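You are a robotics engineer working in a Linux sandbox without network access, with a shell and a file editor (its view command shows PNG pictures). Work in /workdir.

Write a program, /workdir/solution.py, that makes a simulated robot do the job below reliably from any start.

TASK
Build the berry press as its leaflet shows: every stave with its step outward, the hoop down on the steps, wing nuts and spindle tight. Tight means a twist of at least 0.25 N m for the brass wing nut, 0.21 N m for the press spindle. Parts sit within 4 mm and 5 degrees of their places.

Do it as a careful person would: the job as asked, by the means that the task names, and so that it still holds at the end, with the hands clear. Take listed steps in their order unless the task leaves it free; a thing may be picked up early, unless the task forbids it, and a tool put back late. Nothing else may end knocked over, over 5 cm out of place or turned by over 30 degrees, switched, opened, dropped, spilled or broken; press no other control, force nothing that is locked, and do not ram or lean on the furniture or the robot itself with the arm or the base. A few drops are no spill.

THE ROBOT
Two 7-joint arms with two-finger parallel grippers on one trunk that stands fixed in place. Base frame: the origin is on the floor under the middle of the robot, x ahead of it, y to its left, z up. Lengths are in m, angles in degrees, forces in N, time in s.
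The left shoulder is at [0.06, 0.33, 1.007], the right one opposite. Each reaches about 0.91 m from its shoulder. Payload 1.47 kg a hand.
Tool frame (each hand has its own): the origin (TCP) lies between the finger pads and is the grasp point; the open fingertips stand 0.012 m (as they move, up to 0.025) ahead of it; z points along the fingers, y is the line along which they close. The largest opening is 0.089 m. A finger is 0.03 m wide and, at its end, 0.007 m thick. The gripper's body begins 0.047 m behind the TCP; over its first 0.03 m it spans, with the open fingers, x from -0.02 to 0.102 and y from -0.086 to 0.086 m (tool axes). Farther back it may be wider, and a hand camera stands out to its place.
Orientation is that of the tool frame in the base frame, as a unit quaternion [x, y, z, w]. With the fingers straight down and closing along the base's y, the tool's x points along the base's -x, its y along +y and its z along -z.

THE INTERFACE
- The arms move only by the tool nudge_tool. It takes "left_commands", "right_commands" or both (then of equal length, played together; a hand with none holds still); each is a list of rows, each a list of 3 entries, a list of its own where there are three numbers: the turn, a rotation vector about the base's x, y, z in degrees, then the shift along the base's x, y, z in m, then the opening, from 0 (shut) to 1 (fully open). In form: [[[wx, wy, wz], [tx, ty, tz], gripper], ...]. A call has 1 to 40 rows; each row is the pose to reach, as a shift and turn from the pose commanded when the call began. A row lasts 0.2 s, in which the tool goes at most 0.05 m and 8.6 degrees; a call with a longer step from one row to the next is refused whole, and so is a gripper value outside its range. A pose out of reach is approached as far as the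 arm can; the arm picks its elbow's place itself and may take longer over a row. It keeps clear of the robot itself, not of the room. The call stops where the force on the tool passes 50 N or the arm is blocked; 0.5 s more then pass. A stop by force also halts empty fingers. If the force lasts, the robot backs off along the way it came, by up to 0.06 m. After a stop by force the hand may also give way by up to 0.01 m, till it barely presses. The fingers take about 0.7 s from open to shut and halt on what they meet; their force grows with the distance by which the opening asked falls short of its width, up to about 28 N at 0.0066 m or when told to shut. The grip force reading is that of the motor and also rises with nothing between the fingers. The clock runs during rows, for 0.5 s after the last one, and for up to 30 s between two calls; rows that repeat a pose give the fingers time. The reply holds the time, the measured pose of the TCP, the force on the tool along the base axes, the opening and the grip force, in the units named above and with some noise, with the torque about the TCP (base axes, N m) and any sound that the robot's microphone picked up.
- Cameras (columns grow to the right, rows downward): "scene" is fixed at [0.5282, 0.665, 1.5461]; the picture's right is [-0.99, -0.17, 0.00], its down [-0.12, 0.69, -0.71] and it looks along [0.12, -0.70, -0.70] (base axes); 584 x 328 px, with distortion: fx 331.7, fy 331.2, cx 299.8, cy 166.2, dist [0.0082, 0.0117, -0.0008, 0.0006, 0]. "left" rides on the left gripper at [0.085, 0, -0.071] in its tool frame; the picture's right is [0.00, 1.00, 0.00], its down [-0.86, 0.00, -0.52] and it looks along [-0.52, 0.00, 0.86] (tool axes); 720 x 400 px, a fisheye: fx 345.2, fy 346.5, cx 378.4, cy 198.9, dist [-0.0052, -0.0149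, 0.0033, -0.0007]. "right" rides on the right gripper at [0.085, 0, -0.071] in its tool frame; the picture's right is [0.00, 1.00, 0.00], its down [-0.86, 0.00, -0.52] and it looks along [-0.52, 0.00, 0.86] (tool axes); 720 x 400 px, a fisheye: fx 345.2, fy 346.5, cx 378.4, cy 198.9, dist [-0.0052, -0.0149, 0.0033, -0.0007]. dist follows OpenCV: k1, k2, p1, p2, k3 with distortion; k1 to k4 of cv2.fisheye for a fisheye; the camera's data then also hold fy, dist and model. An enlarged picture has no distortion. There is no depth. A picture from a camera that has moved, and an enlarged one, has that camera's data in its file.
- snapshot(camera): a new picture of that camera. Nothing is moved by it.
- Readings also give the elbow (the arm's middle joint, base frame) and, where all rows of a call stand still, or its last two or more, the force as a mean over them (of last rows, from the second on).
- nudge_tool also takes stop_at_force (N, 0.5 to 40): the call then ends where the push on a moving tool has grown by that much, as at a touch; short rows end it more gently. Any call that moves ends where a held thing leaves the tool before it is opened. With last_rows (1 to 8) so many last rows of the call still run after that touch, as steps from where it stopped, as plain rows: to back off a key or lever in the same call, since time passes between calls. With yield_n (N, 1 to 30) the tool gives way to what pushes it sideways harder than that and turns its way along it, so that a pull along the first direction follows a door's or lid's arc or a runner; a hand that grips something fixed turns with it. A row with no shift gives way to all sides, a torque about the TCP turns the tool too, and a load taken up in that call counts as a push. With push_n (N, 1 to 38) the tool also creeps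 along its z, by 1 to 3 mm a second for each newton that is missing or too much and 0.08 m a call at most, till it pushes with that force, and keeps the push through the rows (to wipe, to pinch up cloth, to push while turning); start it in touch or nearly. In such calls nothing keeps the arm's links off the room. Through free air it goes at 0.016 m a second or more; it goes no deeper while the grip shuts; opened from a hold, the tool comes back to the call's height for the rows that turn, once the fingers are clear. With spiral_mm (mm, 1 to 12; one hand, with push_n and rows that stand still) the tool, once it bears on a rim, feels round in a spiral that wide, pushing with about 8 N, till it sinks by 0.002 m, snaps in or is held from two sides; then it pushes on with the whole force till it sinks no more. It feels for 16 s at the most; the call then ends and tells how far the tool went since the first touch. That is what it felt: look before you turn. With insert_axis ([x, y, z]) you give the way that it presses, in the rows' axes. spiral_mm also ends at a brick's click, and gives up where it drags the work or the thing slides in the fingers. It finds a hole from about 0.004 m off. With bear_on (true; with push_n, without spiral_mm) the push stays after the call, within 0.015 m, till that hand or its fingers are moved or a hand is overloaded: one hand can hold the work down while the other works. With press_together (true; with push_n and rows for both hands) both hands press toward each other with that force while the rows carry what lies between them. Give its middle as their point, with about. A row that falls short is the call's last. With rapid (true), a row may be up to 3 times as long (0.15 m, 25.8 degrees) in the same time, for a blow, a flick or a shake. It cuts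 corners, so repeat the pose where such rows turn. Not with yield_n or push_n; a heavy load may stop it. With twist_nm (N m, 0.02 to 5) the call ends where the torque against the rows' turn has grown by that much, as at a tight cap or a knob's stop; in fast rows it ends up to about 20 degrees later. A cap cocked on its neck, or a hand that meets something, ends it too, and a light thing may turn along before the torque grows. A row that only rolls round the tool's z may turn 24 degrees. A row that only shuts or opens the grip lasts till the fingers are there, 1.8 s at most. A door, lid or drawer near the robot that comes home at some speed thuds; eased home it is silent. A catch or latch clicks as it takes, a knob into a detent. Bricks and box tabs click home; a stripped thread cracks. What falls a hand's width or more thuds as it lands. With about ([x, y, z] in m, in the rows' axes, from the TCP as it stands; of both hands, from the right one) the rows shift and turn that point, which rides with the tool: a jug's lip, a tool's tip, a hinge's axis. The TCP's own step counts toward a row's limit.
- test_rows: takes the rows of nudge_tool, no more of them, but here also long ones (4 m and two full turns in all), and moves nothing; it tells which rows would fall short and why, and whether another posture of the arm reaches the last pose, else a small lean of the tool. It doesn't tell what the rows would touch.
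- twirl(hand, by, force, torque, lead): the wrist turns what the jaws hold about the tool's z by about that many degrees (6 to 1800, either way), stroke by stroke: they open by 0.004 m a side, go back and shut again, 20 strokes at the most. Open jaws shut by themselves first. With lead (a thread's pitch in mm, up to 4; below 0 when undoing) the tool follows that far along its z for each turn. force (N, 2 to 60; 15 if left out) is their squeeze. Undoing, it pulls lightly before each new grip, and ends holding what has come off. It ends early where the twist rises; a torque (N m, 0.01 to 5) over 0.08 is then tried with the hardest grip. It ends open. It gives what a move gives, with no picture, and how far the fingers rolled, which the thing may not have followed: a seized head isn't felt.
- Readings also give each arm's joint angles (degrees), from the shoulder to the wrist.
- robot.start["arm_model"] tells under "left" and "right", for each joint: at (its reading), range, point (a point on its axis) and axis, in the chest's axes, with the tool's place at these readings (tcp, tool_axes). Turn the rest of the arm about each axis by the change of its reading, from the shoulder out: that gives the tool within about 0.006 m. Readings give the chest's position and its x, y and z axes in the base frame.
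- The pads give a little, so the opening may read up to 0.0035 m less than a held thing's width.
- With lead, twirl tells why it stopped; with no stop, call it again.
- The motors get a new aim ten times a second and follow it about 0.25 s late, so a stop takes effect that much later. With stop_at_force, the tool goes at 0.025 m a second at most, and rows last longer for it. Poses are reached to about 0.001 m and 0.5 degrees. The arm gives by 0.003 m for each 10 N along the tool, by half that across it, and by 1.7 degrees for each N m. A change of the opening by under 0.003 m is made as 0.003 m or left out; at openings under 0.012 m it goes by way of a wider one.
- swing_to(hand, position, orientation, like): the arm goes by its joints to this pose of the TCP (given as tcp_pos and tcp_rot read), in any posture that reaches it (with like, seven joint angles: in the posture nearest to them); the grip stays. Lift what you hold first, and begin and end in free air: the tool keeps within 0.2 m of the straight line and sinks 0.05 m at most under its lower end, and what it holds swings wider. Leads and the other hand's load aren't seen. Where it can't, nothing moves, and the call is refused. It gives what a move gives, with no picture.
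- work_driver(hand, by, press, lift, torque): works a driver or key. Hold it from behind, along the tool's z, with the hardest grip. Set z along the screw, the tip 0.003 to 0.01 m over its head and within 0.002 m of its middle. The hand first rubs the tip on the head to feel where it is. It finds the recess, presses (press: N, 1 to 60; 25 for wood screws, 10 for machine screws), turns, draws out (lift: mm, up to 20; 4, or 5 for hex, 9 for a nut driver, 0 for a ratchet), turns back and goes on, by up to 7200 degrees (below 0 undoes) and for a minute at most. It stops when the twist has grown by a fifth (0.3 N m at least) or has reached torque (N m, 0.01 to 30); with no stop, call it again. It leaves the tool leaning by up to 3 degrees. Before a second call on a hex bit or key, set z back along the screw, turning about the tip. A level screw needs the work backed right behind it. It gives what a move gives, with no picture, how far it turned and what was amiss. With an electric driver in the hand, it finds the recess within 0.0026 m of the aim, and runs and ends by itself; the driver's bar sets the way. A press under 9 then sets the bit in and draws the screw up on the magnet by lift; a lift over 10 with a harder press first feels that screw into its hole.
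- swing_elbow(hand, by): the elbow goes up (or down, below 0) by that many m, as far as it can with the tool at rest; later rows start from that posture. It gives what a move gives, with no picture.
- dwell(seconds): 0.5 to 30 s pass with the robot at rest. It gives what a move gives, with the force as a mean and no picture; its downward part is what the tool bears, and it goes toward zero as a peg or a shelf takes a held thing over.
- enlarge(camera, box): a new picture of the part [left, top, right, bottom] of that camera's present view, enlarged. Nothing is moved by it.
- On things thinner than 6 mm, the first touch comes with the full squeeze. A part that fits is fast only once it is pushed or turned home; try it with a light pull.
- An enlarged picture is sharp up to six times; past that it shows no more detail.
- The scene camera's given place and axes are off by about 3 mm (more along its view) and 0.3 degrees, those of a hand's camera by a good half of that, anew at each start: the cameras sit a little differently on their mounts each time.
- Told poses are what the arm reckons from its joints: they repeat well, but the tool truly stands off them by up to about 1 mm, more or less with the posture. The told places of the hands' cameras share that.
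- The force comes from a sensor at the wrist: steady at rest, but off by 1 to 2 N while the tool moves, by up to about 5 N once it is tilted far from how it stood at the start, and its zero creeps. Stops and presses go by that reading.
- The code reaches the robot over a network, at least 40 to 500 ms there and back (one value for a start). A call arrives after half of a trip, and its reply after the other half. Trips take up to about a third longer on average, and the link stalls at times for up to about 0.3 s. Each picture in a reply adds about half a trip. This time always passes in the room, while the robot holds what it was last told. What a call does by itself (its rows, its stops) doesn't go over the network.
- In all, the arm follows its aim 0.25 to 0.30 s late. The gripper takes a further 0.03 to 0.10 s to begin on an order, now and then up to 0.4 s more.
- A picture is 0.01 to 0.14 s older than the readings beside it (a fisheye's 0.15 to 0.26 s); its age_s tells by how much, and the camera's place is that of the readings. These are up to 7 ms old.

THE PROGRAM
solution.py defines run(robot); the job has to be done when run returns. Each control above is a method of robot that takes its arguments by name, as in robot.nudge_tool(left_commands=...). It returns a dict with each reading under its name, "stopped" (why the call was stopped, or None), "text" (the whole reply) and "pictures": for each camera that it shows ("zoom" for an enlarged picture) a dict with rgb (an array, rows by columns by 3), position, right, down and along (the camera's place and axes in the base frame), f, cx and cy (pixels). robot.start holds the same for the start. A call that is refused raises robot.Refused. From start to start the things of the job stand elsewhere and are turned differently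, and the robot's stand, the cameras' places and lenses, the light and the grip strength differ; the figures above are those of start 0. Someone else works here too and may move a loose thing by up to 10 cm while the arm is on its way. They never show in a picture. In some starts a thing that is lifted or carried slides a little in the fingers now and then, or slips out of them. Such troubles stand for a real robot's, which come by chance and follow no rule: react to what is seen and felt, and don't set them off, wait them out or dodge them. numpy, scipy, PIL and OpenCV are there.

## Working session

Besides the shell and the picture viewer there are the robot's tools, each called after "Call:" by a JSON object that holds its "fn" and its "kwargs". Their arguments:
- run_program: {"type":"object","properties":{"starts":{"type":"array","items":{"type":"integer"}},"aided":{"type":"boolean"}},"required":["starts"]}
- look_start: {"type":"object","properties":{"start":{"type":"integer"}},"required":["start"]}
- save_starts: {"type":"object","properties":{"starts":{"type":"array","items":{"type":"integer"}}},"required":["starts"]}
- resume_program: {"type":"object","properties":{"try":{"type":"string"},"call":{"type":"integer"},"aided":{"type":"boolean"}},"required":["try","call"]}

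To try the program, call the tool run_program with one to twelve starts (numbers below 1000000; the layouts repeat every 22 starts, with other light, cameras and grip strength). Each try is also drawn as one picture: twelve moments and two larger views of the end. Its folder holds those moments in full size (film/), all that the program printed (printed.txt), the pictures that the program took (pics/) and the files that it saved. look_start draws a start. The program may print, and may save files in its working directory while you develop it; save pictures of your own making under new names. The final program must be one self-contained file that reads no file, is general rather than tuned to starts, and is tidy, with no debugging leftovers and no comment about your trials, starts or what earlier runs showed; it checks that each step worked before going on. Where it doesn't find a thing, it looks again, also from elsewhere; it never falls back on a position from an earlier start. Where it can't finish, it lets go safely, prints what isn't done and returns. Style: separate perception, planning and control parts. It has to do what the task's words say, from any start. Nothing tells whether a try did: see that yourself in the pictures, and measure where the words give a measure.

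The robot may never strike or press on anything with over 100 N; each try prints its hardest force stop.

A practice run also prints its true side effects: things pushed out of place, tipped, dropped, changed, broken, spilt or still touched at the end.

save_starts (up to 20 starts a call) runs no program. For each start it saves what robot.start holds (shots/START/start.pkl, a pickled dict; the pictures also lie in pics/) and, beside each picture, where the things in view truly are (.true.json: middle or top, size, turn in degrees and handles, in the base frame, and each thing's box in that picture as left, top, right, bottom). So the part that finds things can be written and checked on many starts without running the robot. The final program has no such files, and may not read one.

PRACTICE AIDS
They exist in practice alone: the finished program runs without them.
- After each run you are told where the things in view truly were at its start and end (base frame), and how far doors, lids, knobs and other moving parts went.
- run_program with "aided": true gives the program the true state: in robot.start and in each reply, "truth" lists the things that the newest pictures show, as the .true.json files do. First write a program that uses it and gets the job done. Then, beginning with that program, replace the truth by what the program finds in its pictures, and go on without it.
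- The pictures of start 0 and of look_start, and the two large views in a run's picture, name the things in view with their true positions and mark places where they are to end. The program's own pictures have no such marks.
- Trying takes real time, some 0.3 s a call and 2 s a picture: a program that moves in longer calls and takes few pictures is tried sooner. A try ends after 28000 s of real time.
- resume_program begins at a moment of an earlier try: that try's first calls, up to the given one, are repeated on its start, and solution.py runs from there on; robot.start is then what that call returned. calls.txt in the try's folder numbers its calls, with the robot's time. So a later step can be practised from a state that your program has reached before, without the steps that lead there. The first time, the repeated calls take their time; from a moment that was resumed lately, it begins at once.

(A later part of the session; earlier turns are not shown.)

Call:
{"fn": "run_program", "kwargs": {"starts": [400,401,402,403,404,405,406,407]}}

```text
start 400: the program ran to its end; ended at 1183 s after 534 calls; force stops 0; side effects: none; picture: runs/039_start400/film.png
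truly, at the start (base frame, m): berry press pan middle [0.709, 0.093, 0.825], turned -90.0 degrees; oak stave middle [0.588, 0.417, 0.8], turned -11.0 degrees; oak stave middle [0.579, 0.369, 0.8], turned -11.0 degrees; oak stave middle [0.57, 0.322, 0.8], turned -11.0 degrees; oak stave middle [0.643, 0.406, 0.8], turned -11.0 degrees; oak stave middle [0.634, 0.359, 0.8], turned -11.0 degrees; oak stave middle [0.625, 0.312, 0.8], turned -11.0 degrees; oak stave middle [0.586, -0.082, 0.8], turned 178.0 degrees; oak stave middle [0.585, -0.13, 0.8], turned 178.0 degrees; oak stave middle [0.583, -0.178, 0.8], turned 178.0 degrees; oak stave middle [0.642, -0.084, 0.8], turned 178.0 degrees; oak stave middle [0.641, -0.132, 0.8], turned 178.0 degrees; oak stave middle [0.639, -0.18, 0.8], turned 178.0 degrees; steel hoop middle [0.781, 0.331, 0.748], turned -105.0 degrees; round pressing plate middle [0.788, -0.137, 0.766], turned 91.0 degrees; oak cross beam middle [0.545, 0.117, 0.754], turned -95.0 degrees
truly, at the end (base frame, m): berry press pan middle [0.599, 0.062, 0.825], turned -62.0 degrees; oak stave middle [0.675, 0.082, 0.808], turned -77.0 degrees; oak stave middle [0.56, 0.117, 0.808], turned 43.0 degrees; oak stave middle [0.627, 0.133, 0.808], turned -17.0 degrees; oak stave middle [0.541, 0.086, 0.808], turned 73.0 degrees; oak stave middle [0.591, 0.134, 0.808], turned 13.0 degrees; oak stave middle [0.658, 0.114, 0.808], turned -47.0 degrees; oak stave middle [0.54, 0.051, 0.808], turned 103.0 degrees; oak stave middle [0.655, 0.016, 0.808], turned -137.0 degrees; oak stave middle [0.587, 0.0, 0.808], turned 164.0 degrees; oak stave middle [0.673, 0.047, 0.808], turned -107.0 degrees; oak stave middle [0.623, -0.001, 0.808], turned -167.0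 degrees; oak stave middle [0.557, 0.019, 0.808], turned 133.0 degrees; steel hoop middle [0.607, 0.066, 0.847], turned -106.0 degrees; round pressing plate middle [0.608, 0.067, 0.782], turned 115.0 degrees; oak cross beam middle [0.608, 0.066, 0.884], turned -62.0 degrees
The berry press is built.

start 401: the program ran to its end; ended at 1458 s after 559 calls; force stops 0; side effects: none; picture: runs/039_start401/film.png
truly, at the start (base frame, m): berry press pan middle [0.709, 0.095, 0.825], turned -94.0 degrees; oak stave middle [0.54, 0.413, 0.8], turned 9.0 degrees; oak stave middle [0.547, 0.366, 0.8], turned 9.0 degrees; oak stave middle [0.555, 0.318, 0.8], turned 9.0 degrees; oak stave middle [0.595, 0.422, 0.8], turned 9.0 degrees; oak stave middle [0.603, 0.375, 0.8], turned 9.0 degrees; oak stave middle [0.61, 0.327, 0.8], turned 9.0 degrees; oak stave middle [0.56, -0.081, 0.8], turned -180.0 degrees; oak stave middle [0.56, -0.129, 0.8], turned -180.0 degrees; oak stave middle [0.56, -0.177, 0.8], turned -180.0 degrees; oak stave middle [0.616, -0.081, 0.8], turned -180.0 degrees; oak stave middle [0.616, -0.129, 0.8], turned -180.0 degrees; oak stave middle [0.616, -0.177, 0.8], turned -180.0 degrees; steel hoop middle [0.808, 0.369, 0.748], turned 34.0 degrees; round pressing plate middle [0.775, -0.135, 0.766], turned -123.0 degrees; oak cross beam middle [0.529, 0.115, 0.754], turned -89.0 degrees
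truly, at the end (base frame, m): berry press pan middle [0.602, 0.046, 0.825], turned -62.0 degrees; oak stave middle [0.544, 0.071, 0.808], turned 73.0 degrees; oak stave middle [0.595, 0.118, 0.808], turned 13.0 degrees; oak stave middle [0.661, 0.097, 0.808], turned -47.0 degrees; oak stave middle [0.678, 0.066, 0.808], turned -77.0 degrees; oak stave middle [0.563, 0.102, 0.808], turned 43.0 degrees; oak stave middle [0.631, 0.117, 0.808], turned -17.0 degrees; oak stave middle [0.676, 0.03, 0.808], turned -107.0 degrees; oak stave middle [0.625, -0.017, 0.808], turned -167.0 degrees; oak stave middle [0.559, 0.003, 0.808], turned 133.0 degrees; oak stave middle [0.542, 0.035, 0.808], turned 103.0 degrees; oak stave middle [0.657, 0.0, 0.808], turned -137.0 degrees; oak stave middle [0.59, -0.016, 0.808], turned 163.0 degrees; steel hoop middle [0.611, 0.049, 0.847], turned 33.0 degrees; round pressing plate middle [0.611, 0.051, 0.782], turned -160.0 degrees; oak cross beam middle [0.61, 0.05, 0.884], turned -62.0 degrees
Setback: the wing nut is not where it was.
The berry press is built.

start 402: the program ran to its end; ended at 1258 s after 544 calls; force stops 0; side effects: none; picture: runs/039_start402/film.png
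truly, at the start (base frame, m): berry press pan middle [0.73, 0.1, 0.825], turned -90.0 degrees; oak stave middle [0.572, 0.427, 0.8], turned -3.0 degrees; oak stave middle [0.569, 0.379, 0.8], turned -3.0 degrees; oak stave middle [0.567, 0.331, 0.8], turned -3.0 degrees; oak stave middle [0.628, 0.424, 0.8], turned -3.0 degrees; oak stave middle [0.625, 0.376, 0.8], turned -3.0 degrees; oak stave middle [0.623, 0.328, 0.8], turned -3.0 degrees; oak stave middle [0.56, -0.079, 0.8], turned 178.0 degrees; oak stave middle [0.559, -0.127, 0.8], turned 178.0 degrees; oak stave middle [0.557, -0.175, 0.8], turned 178.0 degrees; oak stave middle [0.616, -0.081, 0.8], turned 178.0 degrees; oak stave middle [0.615, -0.129, 0.8], turned 178.0 degrees; oak stave middle [0.613, -0.177, 0.8], turned 178.0 degrees; steel hoop middle [0.808, 0.349, 0.748], turned 115.0 degrees; round pressing plate middle [0.761, -0.131, 0.766], turned -129.0 degrees; oak cross beam middle [0.572, 0.089, 0.754], turned -94.0 degrees
truly, at the end (base frame, m): berry press pan middle [0.596, 0.056, 0.825], turned -58.0 degrees; oak stave middle [0.67, 0.081, 0.808], turned -73.0 degrees; oak stave middle [0.553, 0.108, 0.808], turned 47.0 degrees; oak stave middle [0.619, 0.128, 0.808], turned -12.0 degrees; oak stave middle [0.536, 0.076, 0.808], turned 77.0 degrees; oak stave middle [0.583, 0.127, 0.808], turned 17.0 degrees; oak stave middle [0.651, 0.112, 0.808], turned -43.0 degrees; oak stave middle [0.671, 0.045, 0.808], turned -103.0 degrees; oak stave middle [0.624, -0.005, 0.808], turned -163.0 degrees; oak stave middle [0.557, 0.01, 0.808], turned 137.0 degrees; oak stave middle [0.537, 0.041, 0.808], turned 107.0 degrees; oak stave middle [0.654, 0.014, 0.808], turned -133.0 degrees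; oak stave middle [0.588, -0.006, 0.808], turned 167.0 degrees; steel hoop middle [0.604, 0.059, 0.847], turned 116.0 degrees; round pressing plate middle [0.604, 0.061, 0.782], turned -93.0 degrees; oak cross beam middle [0.604, 0.061, 0.884], turned -58.0 degrees
The berry press is built.

start 403: the program ran to its end; ended at 1285 s after 569 calls; force stops 0; side effects: none; picture: runs/039_start403/film.png
truly, at the start (base frame, m): berry press pan middle [0.739, 0.107, 0.825], turned -81.0 degrees; oak stave middle [0.551, 0.404, 0.8], turned 8.0 degrees; oak stave middle [0.558, 0.356, 0.8], turned 8.0 degrees; oak stave middle [0.565, 0.309, 0.8], turned 8.0 degrees; oak stave middle [0.607, 0.412, 0.8], turned 8.0 degrees; oak stave middle [0.614, 0.364, 0.8], turned 8.0 degrees; oak stave middle [0.62, 0.317, 0.8], turned 8.0 degrees; oak stave middle [0.55, -0.08, 0.8], turned -174.0 degrees; oak stave middle [0.554, -0.128, 0.8], turned -174.0 degrees; oak stave middle [0.559, -0.176, 0.8], turned -174.0 degrees; oak stave middle [0.605, -0.075, 0.8], turned -174.0 degrees; oak stave middle [0.61, -0.122, 0.8], turned -174.0 degrees; oak stave middle [0.615, -0.17, 0.8], turned -174.0 degrees; steel hoop middle [0.777, 0.365, 0.748], turned 15.0 degrees; round pressing plate middle [0.829, -0.125, 0.766], turned 157.0 degrees; oak cross beam middle [0.566, 0.119, 0.754], turned -93.0 degrees
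truly, at the end (base frame, m): berry press pan middle [0.599, 0.062, 0.825], turned -64.0 degrees; oak stave middle [0.543, 0.089, 0.808], turned 71.0 degrees; oak stave middle [0.595, 0.134, 0.808], turned 11.0 degrees; oak stave middle [0.66, 0.112, 0.808], turned -49.0 degrees; oak stave middle [0.676, 0.08, 0.808], turned -79.0 degrees; oak stave middle [0.562, 0.119, 0.808], turned 41.0 degrees; oak stave middle [0.631, 0.132, 0.808], turned -19.0 degrees; oak stave middle [0.674, 0.044, 0.808], turned -109.0 degrees; oak stave middle [0.621, -0.001, 0.808], turned -169.0 degrees; oak stave middle [0.556, 0.021, 0.808], turned 131.0 degrees; oak stave middle [0.54, 0.053, 0.808], turned 101.0 degrees; oak stave middle [0.654, 0.015, 0.808], turned -139.0 degrees; oak stave middle [0.585, 0.001, 0.808], turned 161.0 degrees; steel hoop middle [0.609, 0.067, 0.847], turned 10.0 degrees; round pressing plate middle [0.608, 0.067, 0.782], turned -147.0 degrees; oak cross beam middle [0.608, 0.066, 0.884], turned -64.0 degrees
The berry press is built.

start 404: the program ran to its end; ended at 1300 s after 602 calls; force stops 0; side effects: none; picture: runs/039_start404/film.png
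truly, at the start (base frame, m): berry press pan middle [0.737, 0.1, 0.825], turned -97.0 degrees; oak stave middle [0.55, 0.377, 0.8], turned 5.0 degrees; oak stave middle [0.554, 0.329, 0.8], turned 5.0 degrees; oak stave middle [0.558, 0.281, 0.8], turned 5.0 degrees; oak stave middle [0.606, 0.382, 0.8], turned 5.0 degrees; oak stave middle [0.61, 0.334, 0.8], turned 5.0 degrees; oak stave middle [0.614, 0.286, 0.8], turned 5.0 degrees; oak stave middle [0.545, -0.077, 0.8], turned 178.0 degrees; oak stave middle [0.543, -0.125, 0.8], turned 178.0 degrees; oak stave middle [0.541, -0.173, 0.8], turned 178.0 degrees; oak stave middle [0.6, -0.079, 0.8], turned 178.0 degrees; oak stave middle [0.599, -0.127, 0.8], turned 178.0 degrees; oak stave middle [0.597, -0.175, 0.8], turned 178.0 degrees; steel hoop middle [0.754, 0.349, 0.748], turned 166.0 degrees; round pressing plate middle [0.721, -0.141, 0.766], turned 20.0 degrees; oak cross beam middle [0.557, 0.091, 0.754], turned -79.0 degrees
truly, at the end (base frame, m): berry press pan middle [0.593, 0.049, 0.825], turned -59.0 degrees; oak stave middle [0.534, 0.071, 0.808], turned 76.0 degrees; oak stave middle [0.582, 0.121, 0.808], turned 16.0 degrees; oak stave middle [0.65, 0.103, 0.808], turned -44.0 degrees; oak stave middle [0.668, 0.072, 0.808], turned -74.0 degrees; oak stave middle [0.552, 0.102, 0.809], turned 46.0 degrees; oak stave middle [0.618, 0.121, 0.808], turned -14.0 degrees; oak stave middle [0.668, 0.037, 0.808], turned -104.0 degrees; oak stave middle [0.62, -0.013, 0.809], turned -164.0 degrees; oak stave middle [0.553, 0.004, 0.809], turned 136.0 degrees; oak stave middle [0.535, 0.035, 0.809], turned 106.0 degrees; oak stave middle [0.651, 0.006, 0.808], turned -134.0 degrees; oak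 stave middle [0.585, -0.013, 0.809], turned 166.0 degrees; steel hoop middle [0.602, 0.055, 0.847], turned 106.0 degrees; round pressing plate middle [0.601, 0.053, 0.782], turned -44.0 degrees; oak cross beam middle [0.622, 0.23, 0.756], turned 0.0 degrees
Setback: the stave did not come along.
Setback: the beam slipped out of the fingers.
Setback: the beam slipped out of the fingers.
Setback: the beam slipped out of the fingers.
Stopped, because a step did not come off. Not done: beam, wing nut 1, wing nut 2, spindle.

start 405: the program ran to its end; ended at 1285 s after 564 calls; force stops 0; side effects: none; picture: runs/039_start405/film.png
truly, at the start (base frame, m): berry press pan middle [0.705, 0.022, 0.825], turned -89.0 degrees; oak stave middle [0.548, 0.296, 0.8], turned -2.0 degrees; oak stave middle [0.546, 0.248, 0.8], turned -2.0 degrees; oak stave middle [0.545, 0.2, 0.8], turned -2.0 degrees; oak stave middle [0.604, 0.294, 0.8], turned -2.0 degrees; oak stave middle [0.602, 0.246, 0.8], turned -2.0 degrees; oak stave middle [0.601, 0.198, 0.8], turned -2.0 degrees; oak stave middle [0.565, -0.188, 0.8], turned -172.0 degrees; oak stave middle [0.572, -0.236, 0.8], turned -172.0 degrees; oak stave middle [0.578, -0.283, 0.8], turned -172.0 degrees; oak stave middle [0.621, -0.18, 0.8], turned -172.0 degrees; oak stave middle [0.627, -0.228, 0.8], turned -172.0 degrees; oak stave middle [0.634, -0.275, 0.8], turned -172.0 degrees; steel hoop middle [0.727, 0.28, 0.748], turned 2.0 degrees; round pressing plate middle [0.772, -0.196, 0.766], turned -92.0 degrees; oak cross beam middle [0.542, 0.018, 0.754], turned -89.0 degrees
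truly, at the end (base frame, m): berry press pan middle [0.598, -0.05, 0.825], turned -49.0 degrees; oak stave middle [0.667, -0.014, 0.808], turned -64.0 degrees; oak stave middle [0.548, -0.005, 0.808], turned 56.0 degrees; oak stave middle [0.61, 0.025, 0.808], turned -4.0 degrees; oak stave middle [0.536, -0.038, 0.808], turned 86.0 degrees; oak stave middle [0.575, 0.019, 0.808], turned 26.0 degrees; oak stave middle [0.644, 0.014, 0.808], turned -34.0 degrees; oak stave middle [0.674, -0.049, 0.808], turned -94.0 degrees; oak stave middle [0.635, -0.106, 0.808], turned -154.0 degrees; oak stave middle [0.566, -0.101, 0.808], turned 146.0 degrees; oak stave middle [0.543, -0.073, 0.808], turned 115.0 degrees; oak stave middle [0.663, -0.083, 0.808], turned -124.0 degrees; oak stave middle [0.6, -0.113, 0.808], turned 176.0 degrees; steel hoop middle [0.605, -0.044, 0.847], turned -16.0 degrees; round pressing plate middle [0.606, -0.043, 0.782], turned -15.0 degrees; oak cross beam middle [0.605, -0.044, 0.884], turned -50.0 degrees
The berry press is built.

start 406: the program ran to its end; ended at 1328 s after 538 calls; force stops 0; side effects: none; picture: runs/039_start406/film.png
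truly, at the start (base frame, m): berry press pan middle [0.691, -0.005, 0.825], turned -86.0 degrees; oak stave middle [0.533, 0.277, 0.8], turned 0.0 degrees; oak stave middle [0.533, 0.229, 0.8], turned 0.0 degrees; oak stave middle [0.533, 0.181, 0.8], turned 0.0 degrees; oak stave middle [0.589, 0.276, 0.8], turned 0.0 degrees; oak stave middle [0.589, 0.228, 0.8], turned 0.0 degrees; oak stave middle [0.589, 0.18, 0.8], turned 0.0 degrees; oak stave middle [0.54, -0.197, 0.8], turned 178.0 degrees; oak stave middle [0.539, -0.245, 0.8], turned 178.0 degrees; oak stave middle [0.537, -0.292, 0.8], turned 178.0 degrees; oak stave middle [0.596, -0.198, 0.8], turned 178.0 degrees; oak stave middle [0.595, -0.246, 0.8], turned 178.0 degrees; oak stave middle [0.593, -0.294, 0.8], turned 178.0 degrees; steel hoop middle [0.776, 0.261, 0.748], turned -1.0 degrees; round pressing plate middle [0.73, -0.223, 0.766], turned 175.0 degrees; oak cross beam middle [0.515, 0.001, 0.754], turned -89.0 degrees
truly, at the end (base frame, m): berry press pan middle [0.591, -0.07, 0.825], turned -62.0 degrees; oak stave middle [0.667, -0.051, 0.808], turned -77.0 degrees; oak stave middle [0.553, -0.015, 0.808], turned 43.0 degrees; oak stave middle [0.621, 0.0, 0.808], turned -17.0 degrees; oak stave middle [0.533, -0.045, 0.808], turned 72.0 degrees; oak stave middle [0.584, 0.002, 0.808], turned 12.0 degrees; oak stave middle [0.651, -0.019, 0.808], turned -48.0 degrees; oak stave middle [0.666, -0.086, 0.808], turned -107.0 degrees; oak stave middle [0.615, -0.133, 0.808], turned -167.0 degrees; oak stave middle [0.549, -0.113, 0.808], turned 133.0 degrees; oak stave middle [0.532, -0.081, 0.808], turned 102.0 degrees; oak stave middle [0.647, -0.117, 0.808], turned -138.0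 degrees; oak stave middle [0.579, -0.132, 0.808], turned 163.0 degrees; steel hoop middle [0.6, -0.066, 0.847], turned -32.0 degrees; round pressing plate middle [0.601, -0.064, 0.782], turned -158.0 degrees; oak cross beam middle [0.601, -0.066, 0.884], turned -62.0 degrees
The berry press is built.

start 407: the program ran to its end; ended at 1384 s after 583 calls; force stops 0; side effects: none; picture: runs/039_start407/film.png
truly, at the start (base frame, m): berry press pan middle [0.751, 0.102, 0.825], turned -91.0 degrees; oak stave middle [0.561, 0.401, 0.8], turned -12.0 degrees; oak stave middle [0.551, 0.354, 0.8], turned -12.0 degrees; oak stave middle [0.541, 0.307, 0.8], turned -12.0 degrees; oak stave middle [0.616, 0.39, 0.8], turned -12.0 degrees; oak stave middle [0.606, 0.343, 0.8], turned -12.0 degrees; oak stave middle [0.596, 0.296, 0.8], turned -12.0 degrees; oak stave middle [0.549, -0.088, 0.8], turned 173.0 degrees; oak stave middle [0.543, -0.136, 0.8], turned 173.0 degrees; oak stave middle [0.537, -0.183, 0.8], turned 173.0 degrees; oak stave middle [0.604, -0.095, 0.8], turned 173.0 degrees; oak stave middle [0.598, -0.143, 0.8], turned 173.0 degrees; oak stave middle [0.592, -0.19, 0.8], turned 173.0 degrees; steel hoop middle [0.783, 0.356, 0.748], turned 61.0 degrees; round pressing plate middle [0.729, -0.157, 0.766], turned -7.0 degrees; oak cross beam middle [0.568, 0.085, 0.754], turned -85.0 degrees
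truly, at the end (base frame, m): berry press pan middle [0.599, 0.044, 0.825], turned -66.0 degrees; oak stave middle [0.676, 0.059, 0.808], turned -81.0 degrees; oak stave middle [0.563, 0.101, 0.808], turned 39.0 degrees; oak stave middle [0.632, 0.113, 0.808], turned -21.0 degrees; oak stave middle [0.543, 0.072, 0.808], turned 69.0 degrees; oak stave middle [0.596, 0.116, 0.808], turned 9.0 degrees; oak stave middle [0.661, 0.092, 0.808], turned -51.0 degrees; oak stave middle [0.672, 0.023, 0.808], turned -111.0 degrees; oak stave middle [0.619, -0.02, 0.808], turned -171.0 degrees; oak stave middle [0.554, 0.004, 0.808], turned 129.0 degrees; oak stave middle [0.539, 0.037, 0.808], turned 99.0 degrees; oak stave middle [0.651, -0.006, 0.808], turned -141.0 degrees; oak stave middle [0.583, -0.017, 0.808], turned 160.0 degrees; steel hoop middle [0.608, 0.049, 0.847], turned 6.0 degrees; round pressing plate middle [0.609, 0.049, 0.782], turned 47.0 degrees; oak cross beam middle [0.608, 0.049, 0.884], turned -66.0 degrees
Setback: the wing nut slipped out of the fingers.
Setback: the wing nut slipped out of the fingers.
The berry press is built.
```

```bash
cd /workdir && ls && ls src dev && wc -l src/*.py && ls runs | tail -15 && cat runs/039_start404/printed.txt
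```

```text
build.sh
dev
log.txt
mont.py
pics
runs
shots
solution.py
src
start0
tmp
dev:
allfind.py
base0.py
cases.py
det.py
dry.py
dry_aside.py
dv.py
ed.py
keep.sh
kit_parametric.py
last.py
lg.sh
meas.py
nutgrips.py
only_drag.py
only_survey.py
ov.py
plan.py
r275.py
r275b.py
r323.py
state.py
stats.py
sum.py
t1.py
t2.py
t3.py
t4.py
t_survey.py
tail.py
trace.py

src:
10_geometry.py
20_kit.py
30_perception.py
32_search.py
40_arm.py
42_planner.py
50_control.py
60_job.py
   260 src/10_geometry.py
   191 src/20_kit.py
   344 src/30_perception.py
   313 src/32_search.py
   110 src/40_arm.py
   372 src/42_planner.py
   212 src/50_control.py
   533 src/60_job.py
  2335 total
037_start307
037_start308
037_start323
037_start330
037_start345
037_start352
038_start323
039_start400
039_start401
039_start402
039_start403
039_start404
039_start405
039_start406
039_start407
Setback: the stave did not come along.
Setback: the beam slipped out of the fingers.
Setback: the beam slipped out of the fingers.
Setback: the beam slipped out of the fingers.
Stopped, because a step did not come off. Not done: beam, wing nut 1, wing nut 2, spindle.
```

```bash
cd /workdir && cat dev/tail.py dev/last.py dev/dry.py dev/trace.py build.sh
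```

```text
import sys,glob,os,json
from PIL import Image, ImageDraw
r=glob.glob(f'runs/{sys.argv[1]}*')[0]; a,b=int(sys.argv[2]),int(sys.argv[3]); S=400; C=4
pics=sorted(glob.glob(r+'/pics/*_zoom.png'),key=lambda p:int(os.path.basename(p).split('_')[0]))[a:b or None]
im=Image.new('RGB',(S*C,S*((len(pics)+C-1)//C)))
for k,p in enumerate(pics):
    t=Image.open(p).convert('RGB').resize((S,S),Image.LANCZOS)
    j=json.load(open(p[:-3]+'json'))
    ImageDraw.Draw(t).text((4,4),os.path.basename(p)+' '+str([round(x,3) for x in j.get('position',[])]),fill='yellow')
    im.paste(t,(S*(k%C),S*(k//C)))
im.save('tmp/m.png')
import sys,glob,os,re
from PIL import Image, ImageDraw
runs=sorted(sum((glob.glob(f'runs/{p}*') for p in sys.argv[2:]),[]))
which=int(sys.argv[1]); S=400; C=4
im=Image.new('RGB',(S*C,S*((len(runs)+C-1)//C)))
for k,r in enumerate(runs):
    pics=sorted(glob.glob(r+'/pics/*_zoom.png'),key=lambda p:int(os.path.basename(p).split('_')[0]))
    t=Image.open(pics[which]).convert('RGB').resize((S,S),Image.LANCZOS)
    ImageDraw.Draw(t).text((4,4),os.path.basename(r),fill='yellow')
    im.paste(t,(S*(k%C),S*(k//C)))
im.save('tmp/m.png')
"""planner-only dry run: python dev/dry.py LAYOUT..."""
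import glob,sys,pickle,time,traceback,os
for f in sorted(glob.glob('/workdir/src/[1-9]*.py')): exec(compile(open(f).read(),f,'exec'))
KINDS={k.name:k for k in (PAN,STAVE,RACK,HOOP,PLATE,TUBE,BOARD,BEAM,NUT,SPINDLE)}
def tilt(p): return round(angle_between(p[:3,2],-Z))
OUT=[]
def print(*a): OUT.append('\n  !!'+' '.join(map(str,a))[:90])
def put(h,p,q=None):
    r=h.readings; r[h.side+'_tcp_pos']=p[:3,3]; r[h.side+'_tcp_rot']=Rotation.from_matrix(p[:3,:3]).as_quat(); h.aim=p
    if q is not None: r[h.side+'_joint angles']=q
    if h.load: h.load.pose=p@h.hold
def play(h,poses,**o):
    for p in poses:
        q=h.arm.posture(p,h.reading('joint angles')[6]); put(h,p,q and q.joints)
        if q is None: OUT.append('UNREACH')
    h.readings[h.side+'_opening']=h.width or W[0]
W=[0]; Hand.play=play; Hand.look=lambda *a:None; Hand.swing=lambda h,q:(put(h,h.arm.pose(q),q),OUT.append('swing'))
_feel=Hand.feel; Hand.feel=lambda h,t,f,beyond=0:_feel(h,t,f)
refit=lambda *a:1; Bench.watch=lambda *a:None; Bench.measure=lambda *a:True
def fit_seated(t,place,*a): t.pose=frame(place[:3,3],t.pose[:3,1],Z); return 1
Hand.screw=lambda *a:True
def locate(b,part,place):
    hand=min((h for h in b.hands if not h.load),key=lambda h:norm(place-h.arm.shoulder)); b.views_over(b.use(hand.arm),[(max(place[0],.46),place[1])])
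Bench.locate=locate
_g=Handler.grasp
def grasp(s,part,t):
    W[0]=t.grasp.width; own=hand_points(t.grasp.width,t.grasp.opening); R=s.bench.relief(part)
    if t.cost>4 or part.kind is PAN or s.ferrying: OUT.append('%s:%s%.1f/%d>%d/r%d,%d%s'%('F-'*s.ferrying+part.kind.name[:3],'LR'[t.arm.sign<0],t.cost,tilt(t.start@t.grasp.tool),tilt(t.end@t.grasp.tool),*(R.clearance(apply(p@t.grasp.tool,own)) for p in(t.start,t.end)),'/w%d'%(t.grasp.width*1000)*(t.grasp.width!=part.kind.grips[0][2])))
    return _g(s,part,t)
Handler.grasp=grasp
_fe=Handler.ferry; Handler.ferrying=0; Handler.ATTEMPTS=4
def ferry(s,*a):
    s.ferrying=1
    try: _fe(s,*a)
    finally: s.ferrying=0
Handler.ferry=ferry
class R: Refused=KeyError
def dry(L,edit=None,first=0):
    R.start={'chest position':[0,0,1.007],'pictures':{'left':1,'right':1}}
    for s in('left','right'): R.start.update({s+'_tcp_pos':[0,0,0],s+'_tcp_rot':[0,0,0,1],s+'_opening':.0888,s+'_ft_force':[0,0,0]})
    A=Assembly(R); b=A.bench; th,inl,h=pickle.load(open(f'/workdir/tmp/W_{L:02d}.pkl','rb')); b.ground=Ground.__new__(Ground); b.ground.inland,b.ground.heights=inl,h
    b.things=[Thing(KINDS[n],p) for n,p in th]; b.take_stock=lambda:None
    for h in b.hands: p=b.rest_pose(h); put(h,p,h.arm.posture(p).joints)
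    if edit: edit(A)
    t0=time.process_time(); OUT.clear()
    try: A.build(); A.withdraw()
    except (Setback,Impasse) as e: print('FAILED',e,A.seats[0].name)
    except Exception: traceback.print_exc()
    sys.stdout.write('L%d %ds pan%s rod%d %s\n'%(L,time.process_time()-t0,(*(b.pan.pose[:2,3]*1000).astype(int).tolist(),int(heading(b.pan.pose[:3,0]))),1000*max(min(norm((r-a.shoulder)[:2]) for a in b.arms) for r in apply(b.pan.pose,RODS)),' '.join(k for k,_ in itertools.groupby(OUT)))); sys.stdout.flush()
    return A
if __name__=='__main__' and 'dry' in sys.argv[0]:
    for L in sys.argv[1:]: dry(int(L))
import pickle,time,traceback,os,builtins
def _f(a,n=1): return ' '.join('%.*f'%(n,x) for x in np.ravel(a))
def _p(p): return '(%s y%.1f t%.1f)'%(_f(p[:3,3]*1000),heading(p[:3,0]),min(angle_between(p[:3,2],Z),angle_between(p[:3,2],-Z)))
_N=[0,0,0]; _T0=time.time(); _LOG=open('log.txt','w'); A=[None]
def log(*a): builtins.print(*a,file=_LOG,flush=True)
def print(*a):
    log('!! PRINT',_N[0],*a)
    if A[0].bench.ground: save('print')
_call=Hand.call
def call(self,control,**a):
    old=self.readings.get('truth'); r=_call(self,control,**a); _N[0]+=1
    if control=='enlarge' and _N[2]: self.readings['truth']=(old or [])+(r.get('truth') or [])
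    _N[2]=control=='enlarge'
    o={k:v for k,v in a.items() if 'commands' not in k and k not in('hand','camera','position','orientation','like','insert_axis')}
    n=len(a.get(self.side+'_commands',[])); E=''
    if n and not r['stopped'] and set(o)<={'stop_at_force'}:
        w,t,_=a[self.side+'_commands'][-1]; e=(self.pose-displaced(self.aim,w,t))[:3,3]*1000
        if norm(e)>2: E='e '+_f(e)
        if norm(e)>3.5 and norm(self.reading('ft_force'))<6: E+=' SHORT J '+_f(self.reading('joint angles'),0)
    if control=='enlarge': log('#%d look'%_N[0],self.side[0],a['box'])
    else: log('#%d t%.0f'%(_N[0],r['t']),control[:5],self.side[0],n,o or '',_p(self.pose),'F',_f(self.reading('ft_force')),'M',_f(self.reading('moment'),2),'w%.1f'%(self.reading('opening')*1000),'j7 %.0f'%self.reading('joint angles')[6],E+(' TANGLED '+_f(self.reading('joint angles'),0))*bool(self.tangled),(r['stopped'] or '').split('): ')[-1][:45])
    txt=' | '.join(l for l in r['text'].split('\n') if l.strip() and not l.startswith(('left_','right_','chest','t:','stopped in','truth','stops so far')) and 'joints allow' not in l and 'mean' not in l)
    if txt and control!='enlarge': log('   TEXT',txt[:400])
    return r
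Hand.call=call
def overlay(view,things,others):
    im=view.rgb[:,:,::-1].copy()
    for t in things:
        for u in view.project(apply(t.pose,t.shape.points[view.edges_of(t,others)])): cv2.circle(im,tuple(np.round(u*16).astype(int)),14,(0,255,0),-1,cv2.LINE_AA,4)
    return im
def truth_of(t):
    tr=[x for x in A[0].bench.hands[0].readings.get('truth') or [] if t.kind.name in x['name']]
    if not tr: return ''
    x=min(tr,key=lambda x:norm(t.middle-x['centre']))
    return 'TRUTH d '+_f((t.middle-x['centre'])*1000)+' dyaw %.1f tilt %s'%(wrapped(heading(t.pose[:3,0])-x.get('yaw',0),t.kind.period or 1e-3),x.get('tilt'))
def traced(f,name,which,view):
    def g(*a,**k):
        t=which(a); before=t.pose; r=f(*a,**k); v=view(a)
        if _N[1]: return r
        log('   ',name,t.kind.name,_p(t.pose),'moved',_f((t.middle-apply(before,t.shape.middle))*1000),'rot',_f(rotation_between(before,t.pose)),'score %.2f'%r,_f([agreement(t,[w],A[0].bench.things) for w in v],2)*(len(v)>1),truth_of(t))
        cv2.imwrite('o%03d_%s.jpg'%(_N[0],name),np.hstack([overlay(w,[t]+[A[0].bench.pan]*(k>0),A[0].bench.things) for k,w in enumerate(v)]),[1,80]); return r
    return g
refit=traced(refit,'refit',lambda a:a[0],lambda a:a[1]); fit_held=traced(fit_held,'held',lambda a:a[0],lambda a:a[3]); fit_seated=traced(fit_seated,'seated',lambda a:a[0],lambda a:a[3])
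Bench.register=traced(Bench.register,'register',lambda a:a[0].pan,lambda a:[a[1]])
_align=align
def align(v,t,o):
    b=v.pose; r=_align(v,t,o); log('    align pan moved',_f((apply(b@inverse(v.pose),t.middle)-t.middle)*1000),'rot',_f(rotation_between(v.pose,b),2),'score %.2f'%r); return r
_track=track
def track(search,movable,things,wanted):
    old={t:t.middle for t in movable}; _N[1]=1; r=_track(search,movable,things,wanted); _N[1]=0
    for t in movable:
        if t is wanted or norm(t.middle-old[t])>.004: log('    TRACK',t.kind.name,'*'*(t is wanted),_p(t.pose),'moved',_f((t.middle-old[t])*1000),'like %.2f'%t.likeness,truth_of(t))
    cv2.imwrite('o%03d_track.jpg'%_N[0],np.hstack([overlay(v,movable,things) for v in search.views[:2]]),[1,80]); return r
KINDS={k.name:k for k in (PAN,STAVE,RACK,HOOP,PLATE,TUBE,BOARD,BEAM,NUT,SPINDLE)}
def save(tag=''):
    b=A[0].bench
    pickle.dump(([(t.kind.name,t.pose,t in b.built) for t in b.things],b.ground.inland.astype(np.float16),b.ground.heights.astype(np.float32),[(h.mount,h.width,b.things.index(h.load) if h.load else None,h.hold) for h in b.hands]),open('s%03d.pkl'%_N[0],'wb'))
    if tag!='print': log('== SAVE',_N[0],tag,'real %.0f cpu %.0f'%(time.time()-_T0,time.process_time()))
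def restore(b,blob,n):
    import base64,zlib
    th,inl,h,hs=pickle.loads(zlib.decompress(base64.b85decode(blob))); b.ground=Ground.__new__(Ground); b.ground.inland,b.ground.heights=inl.astype(float),h
    b.things=[Thing(KINDS[k],p) for k,p,_ in th]; b.built={t:inverse(th[0][1])@t.pose for t,x in zip(b.things,th) if x[2]}
    for hand,(m,w,l,ho) in zip(b.hands,hs): hand.mount,hand.width,hand.load,hand.hold=m,w,None if l is None else b.things[l],ho
    _N[0]=n
    if not b.loose(BEAM): b.pan.shape=PAN.shape.joined(BEAM.shape,Z*.129)
_persist=Handler.persist
def persist(self,step,*a):
    if step.__name__=='lift_beam':
        save('survey'); log('FOUND',[(t.kind.name,_p(t.pose),round(t.likeness,2)) for t in self.bench.things if t.kind is not STAVE],'staves',_f([t.likeness for t in self.bench.loose(STAVE)],2))
    if 'STATE' in globals() and self.bench.built and not a: return
    _persist(self,step,*a); save(step.__name__+' '+(a[0].name if a else ''))
Handler.persist=persist
_init=Assembly.__init__
def init(self,robot):
    _init(self,robot); A[0]=self
    if 'STATE' in globals(): self.bench.take_stock=lambda:restore(self.bench,*STATE)
    if 'FIRST' in globals(): del self.seats[:FIRST]
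Assembly.__init__=init
_run=run
def run(robot):
    try: _run(robot)
    except Exception: log('!! '+traceback.format_exc())
    builtins.print(' '*3000)
def _todo(names):
    i0=Assembly.__init__
    def i1(self,robot):
        i0(self,robot); self.seats[:]=[s for n in names for s in self.seats if s.name==n]
    Assembly.__init__=i1; Assembly.nearness=lambda s,x:0
#!/bin/bash
# usage: build.sh [extra files appended]
cd /workdir; cat src/[1-9]*.py "$@" > solution.py; python -c "import ast;ast.parse(open('/workdir/solution.py').read())"; wc -l solution.py
```

```bash
cd /workdir && cat src/20_kit.py
```

```text
# ======================================================================================================================
# The kit and the gripper (the shapes are given in millimetres)
# ======================================================================================================================

Grip = collections.namedtuple("Grip", "point line width cost")


class Kind:
    """A kind of part.

    `paint` pairs colours with points inside the part that show them. `rests` are the pitch and roll of the other ways
    in which it can lie. It looks the same every `period` degrees about its z axis (0: it is round). Each of its `grips`
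    is the point between the pads, the line along which they close, the part's width there, and a cost.
    The `frail` grips will do to move it about the table, but not to fit it.
    """

    def __init__(self, name, shape, paint, period=360, rests=(), grips=(), frail=(), flips=False):
        self.name, self.shape, self.period = name, shape, period
        self.paint = [(colour, np.asarray(points, float) * MM) for colour, points in paint]
        self.rests = [self.resting(turn(X * pitch) @ turn(Z * roll)) for pitch, roll in [(0, 0), *rests]]
        self.twins = [turn(Z * angle) for angle in range(0, 360, period or 30)]
        if flips:
            self.twins += [shift(2 * shape.middle) @ turn(X * 180) @ twin for twin in self.twins]
        self.grips = [Grip(np.asarray(point, float) * MM, line, width * MM, cost) for point, line, width, cost in [*grips, *frail]]
        self.firm_grips = self.grips[:len(grips)]

    def resting(self, turned):
        """The pose on the table, with the middle over the base's origin, of a part that is turned this way."""
        middle = apply(turned, self.shape.middle)
        return shift([-middle[0], -middle[1], TABLE - apply(turned, self.shape.corners)[:, 2].min()]) @ turned


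def dotted(start, end, count=6):
    return np.linspace(start, end, count)


def pan_kind():
    """Origin on the table under its middle; the rods stand on the x axis, the spout points along -y."""
    corner = 1 / np.cos(np.radians(15))
    dish = [cylinder(99, 0, 12), *wall(58.3 * corner, 80.6 * corner, 12, 37.7, 12), *wall(96, 100, 12, 29.3, 15, 90)]
    lugs = [box((side * 94, side * 125.6), (-13.5, 13.5), (6, 27.9)) for side in (-1, 1)]
    rods = [cylinder(4, 27.9, 147) + X * side * 112 for side in (-1, 1)]
    threads = [lathe((3.7, 147), (3.7, 169.8), (2.8, 171)) + X * side * 112 for side in (-1, 1)]
    spout = np.vstack([box((-21, 21), [-92], (6, 28)), box((-11, 11), [-119], (6, 17))])
    wedge = np.array([[63.3, -2.7, 37.7], [77.7, -6.5, 37.7], [77.7, 6.5, 37.7], [63.3, 2.7, 37.7]])
    marks = [circle(radius * corner, 37.7, 12) for radius in (58.3, 80.6)] + [circle(radius, 29.3, 30, 90) for radius in (94.8, 99.2)]
    marks += [apply(turn(Z * angle), wedge) for angle in range(0, 360, 30)]
    shape = Shape([*lugs, *threads], [(mark, Z) for mark in marks], [*dish, spout, *rods], spacing=4)
    return Kind("pan", shape, [("red", circle(90, 25, 12)), ("red", box((-5, 0, 5), (-109, -113), [15]))],
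                grips=[(bearing(angle) * 69.4 + Z * 34, bearing(angle), 22.5, 0) for angle in range(15, 360, 30)])


def stave_kind():
    """Origin in the middle of its foot; the step faces +y."""
    lower = np.vstack([box((-11, 11), (-5.7, 5.7), [0]), box((-12.5, 12.5), (-7, 7), (3, 83))])
    upper = np.vstack([box((-12.5, 12.5), (-7, 1), (83, 93)), box((-12.5, 12.5), (-7, -3.5), [105])])
    grips = [(Z * height, line, width, cost + extra) for height, cost in ((71, 0), (52, 1), (30, 4), (8, 5))
             for line, width, extra in ((Y, 14, 0), (X, 25, 2))]
    return Kind("stave", Shape([lower, upper]), [("wood", dotted([0, 0, 35], [0, -4, 98]))],
                rests=[(90, roll) for roll in (0, 180, 90, -90)], grips=[*grips, ([0, -3, 95], X, 25, 7)])


def rack_kind():
    return Kind("rack", Shape([box((-55, 55), (-70, 70), (0, 23.5))], spacing=4), [("wood", box((-48, 0, 48), (-62, 0, 62), [21]))], 180)


def hoop_kind():
    marks = [(circle(radius, z, 96), facing) for radius in (72, 74.5) for z, facing in ((16, Z), (0, -Z))]
    shape = Shape([], marks, wall(72.5, 75, 0.2, 15.8, 24, 7.5), spacing=5)
    return Kind("hoop", shape, [("steel", circle(73.2, 15.5, 24))], 0, grips=[([73.2, 0, 12], X, 3, 0)])


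def plate_kind():
    shape = Shape([cylinder(56.8, 0, 14), cylinder(22, 14, 18), cylinder(12, 18, 51.7)])
    return Kind("plate", shape, [("red", dotted(Z * 18, Z * 50)), ("wood", circle(42, 13, 10))], 0, [(140, 0)],
                [(Z * 34, Y, 24, 0), (Z * 46, Y, 24, 0.8)])


def tube_kind():
    shape = Shape([cylinder(8.85, 0, 101)], [(circle(5.6, 101, 24), Z), (circle(5.6, 0, 24), -Z)])
    grips = [(Z * height, Y, 18, cost) for height, cost in ((72, 0), (88, 0.8), (50, 3))]
    return Kind("tube", shape, [("black", dotted(Z * 18, Z * 88, 8))], 0, [(90, 0)], grips, flips=True)


def board_kind():
    """The board with the pegs on which the tubes stand."""
    bodies = [box((-145, 145), (-28, 28), (0, 10)), cylinder(16, 10, 48) + X * 110.5]
    shape = Shape(bodies, [(circle(7.7, 48, 16) + X * 110.5, Z)], [cylinder(3.5, 10, 34) + X * x for x in (-14.7, 40.2)], spacing=4)
    return Kind("board", shape, [("pale", box((-135, -70, 0, 70, 135), (-19, 19), [9]))])


def beam_kind():
    """Origin in the middle of its underside, its length along x."""
    marks = [(circle(8.7, 28, 24), Z), *((circle(4.65, 22, 16) + X * side * 112, Z) for side in (-1, 1))]
    shape = Shape([box((-127.8, 127.8), (-16, 16), (0, 22)), cylinder(14.8, 22, 28)], marks, spacing=4)
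    paint = [("wood", box((-122, -90, -50, 50, 90, 122), (-7, 7), [18])), ("brass", circle(12, 27, 8))]
    grips = [(Z * 13, Y, 32, 0), (Z * 14, Z, 28, 2), ([40, 0, 13], Y, 32, 8), (Z * 18.5, Y, 32, 8)]
    return Kind("beam", shape, paint, 180, [(90, 0), (177, 90)], grips)


def nut_kind():
    """Origin in the middle of its seat, the wings along x."""
    wing = [(8, 3), (19, 8), (22.7, 16), (21.2, 23), (15.2, 23), (8, 13)]
    wings = [[(side * x, y, z) for x, z in wing for y in (-2, 2)] for side in (-1, 1)]
    shape = Shape([cylinder(9.9, 0, 13), *wings], [(circle(4.15, 13, 16), Z), (circle(4.15, 0, 16), -Z)], spacing=1.5)
    paint = [("brass", [*circle(7, 8, 6), *box((-14, 14), [0], [12]), *box((-18, 18), [0], [18])])]
    grips = [(Z * 8.5, bearing(90 + skew), 20, abs(skew) / 15) for skew in (0, -12, 12, -24, 24)]
    frail = [(Z * 16, X, 45.7, 3), *((Z * 16, bearing(skew), 44.6, 5) for skew in (-19.5, 19.5))]
    frail += [([16, 0, 19], Y, 4, 6), ([27, 0, 16], Y, 4, 6)]
    return Kind("wing nut", shape, paint, 180, [(90, 19.5), (90, -19.5), (128, 0)], grips, frail)


def spindle_kind():
    """Origin under its head, the shaft down the z axis, the tommy bar along x."""
    tommy = cylinder(5, -29, 29)[:, ::-1] + Z * 18
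    pin = lathe((5.8, -30), (5.8, -80), (3.8, -83))
    shape = Shape([cylinder(11.8, 0, 25.5), tommy, cylinder(6.7, -30, 0), pin], spacing=2)
    paint = [("red", box((-6, 6), [0], (5, 12, 20))), ("steel", [*dotted(Z * -35, Z * -76), *box((-25, -18, 18, 25), [0], [18])])]
    grips = [(Z * 16, Y, 23.6, 0), *((Z * -22, bearing(skew), 13.6, 0) for skew in (0, -12, 12, -24, 24)), (Z * -48, X, 11.6, 3)]
    grips += [(bearing(angle) * 12.5 + Z * 12.7, Z, 25.5, 7) for angle in range(45, 136, 15)]
    return Kind("spindle", shape, paint, 180, [*((85.5, roll) for roll in (0, -8, 8, -16, 16)), (180, 0)], grips)


PAN, STAVE, RACK, HOOP, PLATE = pan_kind(), stave_kind(), rack_kind(), hoop_kind(), plate_kind()
TUBE, BOARD, BEAM, NUT, SPINDLE = tube_kind(), board_kind(), beam_kind(), nut_kind(), spindle_kind()
PARTS_LIST = {PAN: 1, STAVE: 12, HOOP: 1, PLATE: 1, TUBE: 2, BEAM: 1, NUT: 2, SPINDLE: 1}
SMALL_PARTS = PARTS_LIST.keys() - {PAN}
BOARD_TOP, RACK_TOP, PAN_TOP, BASKET_TOP, BEAM_TOP = np.array([10, 23.5, 37.7, 121.5, 151]) * MM
RODS = box((-112, 112), [0], [0]) * MM
POCKET_RADIUS = 69.3 * MM
RACK_SLOTS = box((-28, 28), (-48, 0, 48), [7.7]) * MM

Seat = collections.namedtuple("Seat", "name kind pose entry gap", defaults=[0.0])
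Thread = collections.namedtuple("Thread", "pitch twist")
THREADS = {NUT: Thread(1.25 * MM, 0.25), SPINDLE: Thread(2 * MM, 0.21)}


def leaflet_seats():
    """Where each part goes in the pan's frame, in the leaflet's order.

    A part first meets the press at `entry` above its place, and is let go at `gap` above it.
    """
    pockets = [turn(Z * (15 + 30 * k)) @ shift([0, POCKET_RADIUS, 0.0165]) for k in range(12)]
    return [*(Seat(f"stave {k + 1}", STAVE, pose, 0.0215) for k, pose in enumerate(pockets)),
            Seat("hoop", HOOP, shift(Z * 0.0995), 0.03, 0.022),
            Seat("plate", PLATE, shift(Z * 0.0165), 0.105, 0.012),
            *(Seat(f"tube {k + 1}", TUBE, shift(rod + Z * 0.028), 0.143, 0.02) for k, rod in enumerate(RODS)),
            Seat("beam", BEAM, shift(Z * 0.129), 0.042),
            *(Seat(f"wing nut {k + 1}", NUT, shift(rod + Z * 0.151), 0.02, 0.008) for k, rod in enumerate(RODS)),
            Seat("spindle", SPINDLE, shift(Z * 0.157), 0.083, 0.048)]


def sits(part, place, leeway=0.0):
    """Whether a part is in its place, or no more than `leeway` above it."""
    local = inverse(place) @ part.pose
    offset = apply(local, part.shape.middle) - part.shape.middle
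    upright = abs(local[2, 2]) if part.kind is TUBE else local[2, 2]
    facing = part.kind is not STAVE or local[1, 1] > 0.98
    return norm(offset[:2]) < 4 * MM and -5 * MM < offset[2] < 3.5 * MM + leeway and upright > np.cos(np.radians(5)) and facing


def fingertips_shape():
    """The lines that the open fingers show to their own camera, in the tool frame."""
    lines = [[(16.7, 51.4, 5), (16.7, 51.4, -30)], [(15.2, 46.5, 10.5), (15.2, 50.5, 10.5)],
             [(10, 44.4, 11), (-10, 44.4, 11)], [(-14.3, 44.4, 5), (-14.3, 44.4, -22)]]
    return Shape([], [(np.array(line) * [1, side, 1], -Z) for line in lines for side in (-1, 1)], [cylinder(1, -99, -98)], spacing=2)


def fingertip(width):
    """How far the fingertips stand ahead of the tool's origin at an opening."""
    return np.sqrt(0.0547 ** 2 - (width / 2 - 0.009) ** 2) - 0.0297


@functools.cache
def gripper_shape(opening):
    """The gripper with its camera in the tool frame, at an opening in whole millimetres."""
    half, tip = opening / 2, fingertip(opening * MM) / MM
    knuckle = min(half + 52, 86)
    finger = [np.vstack([box((-16, 16), (half, half + 7), (tip - 46, tip - 2.5)), box((-13.5, 13.5), (half, half + 7), [tip])]),
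              box((-10, 10), (half + 6, half + 12.5), (tip - 46, tip - 11)),
              np.vstack([box((-16, 16), (half, half + 16), (tip - 42, tip - 54)), box((-16, 16), (12, 28), [-47])]),
              np.vstack([box((-10, 10), [half + 16], [tip - 44]), box((-7, 7), [knuckle], (tip - 68, tip - 86)),
                         box((-10, 10), [30], [-75])])]
    sections = [[(-45, 19, 46), (-55, 20.5, 53), (-77, 20.5, 53)], [(-77, 25.5, 53), (-100, 29, 52), (-145, 37, 48)]]
    body = [np.vstack([box((-x * a, x * a), (-y * b, y * b), [z]) for z, x, y in part for a, b in ((1, 0.75), (0.55, 1))])
            for part in sections]
    stalk = np.vstack([box((78, 96), (-6, 6), [-92]), box([30], (-6, 6), (-118, -136))])
    fittings = [box((-57, -25), (-22, 22), (-120, -81)), box((76, 106), (-14, 14), (-98, -65)), stalk, cylinder(44, -280, -145)]
    return Shape([part * [1, side, 1] for part in finger for side in (-1, 1)], plain=[*body, *fittings], spacing=4, pores=5)
```

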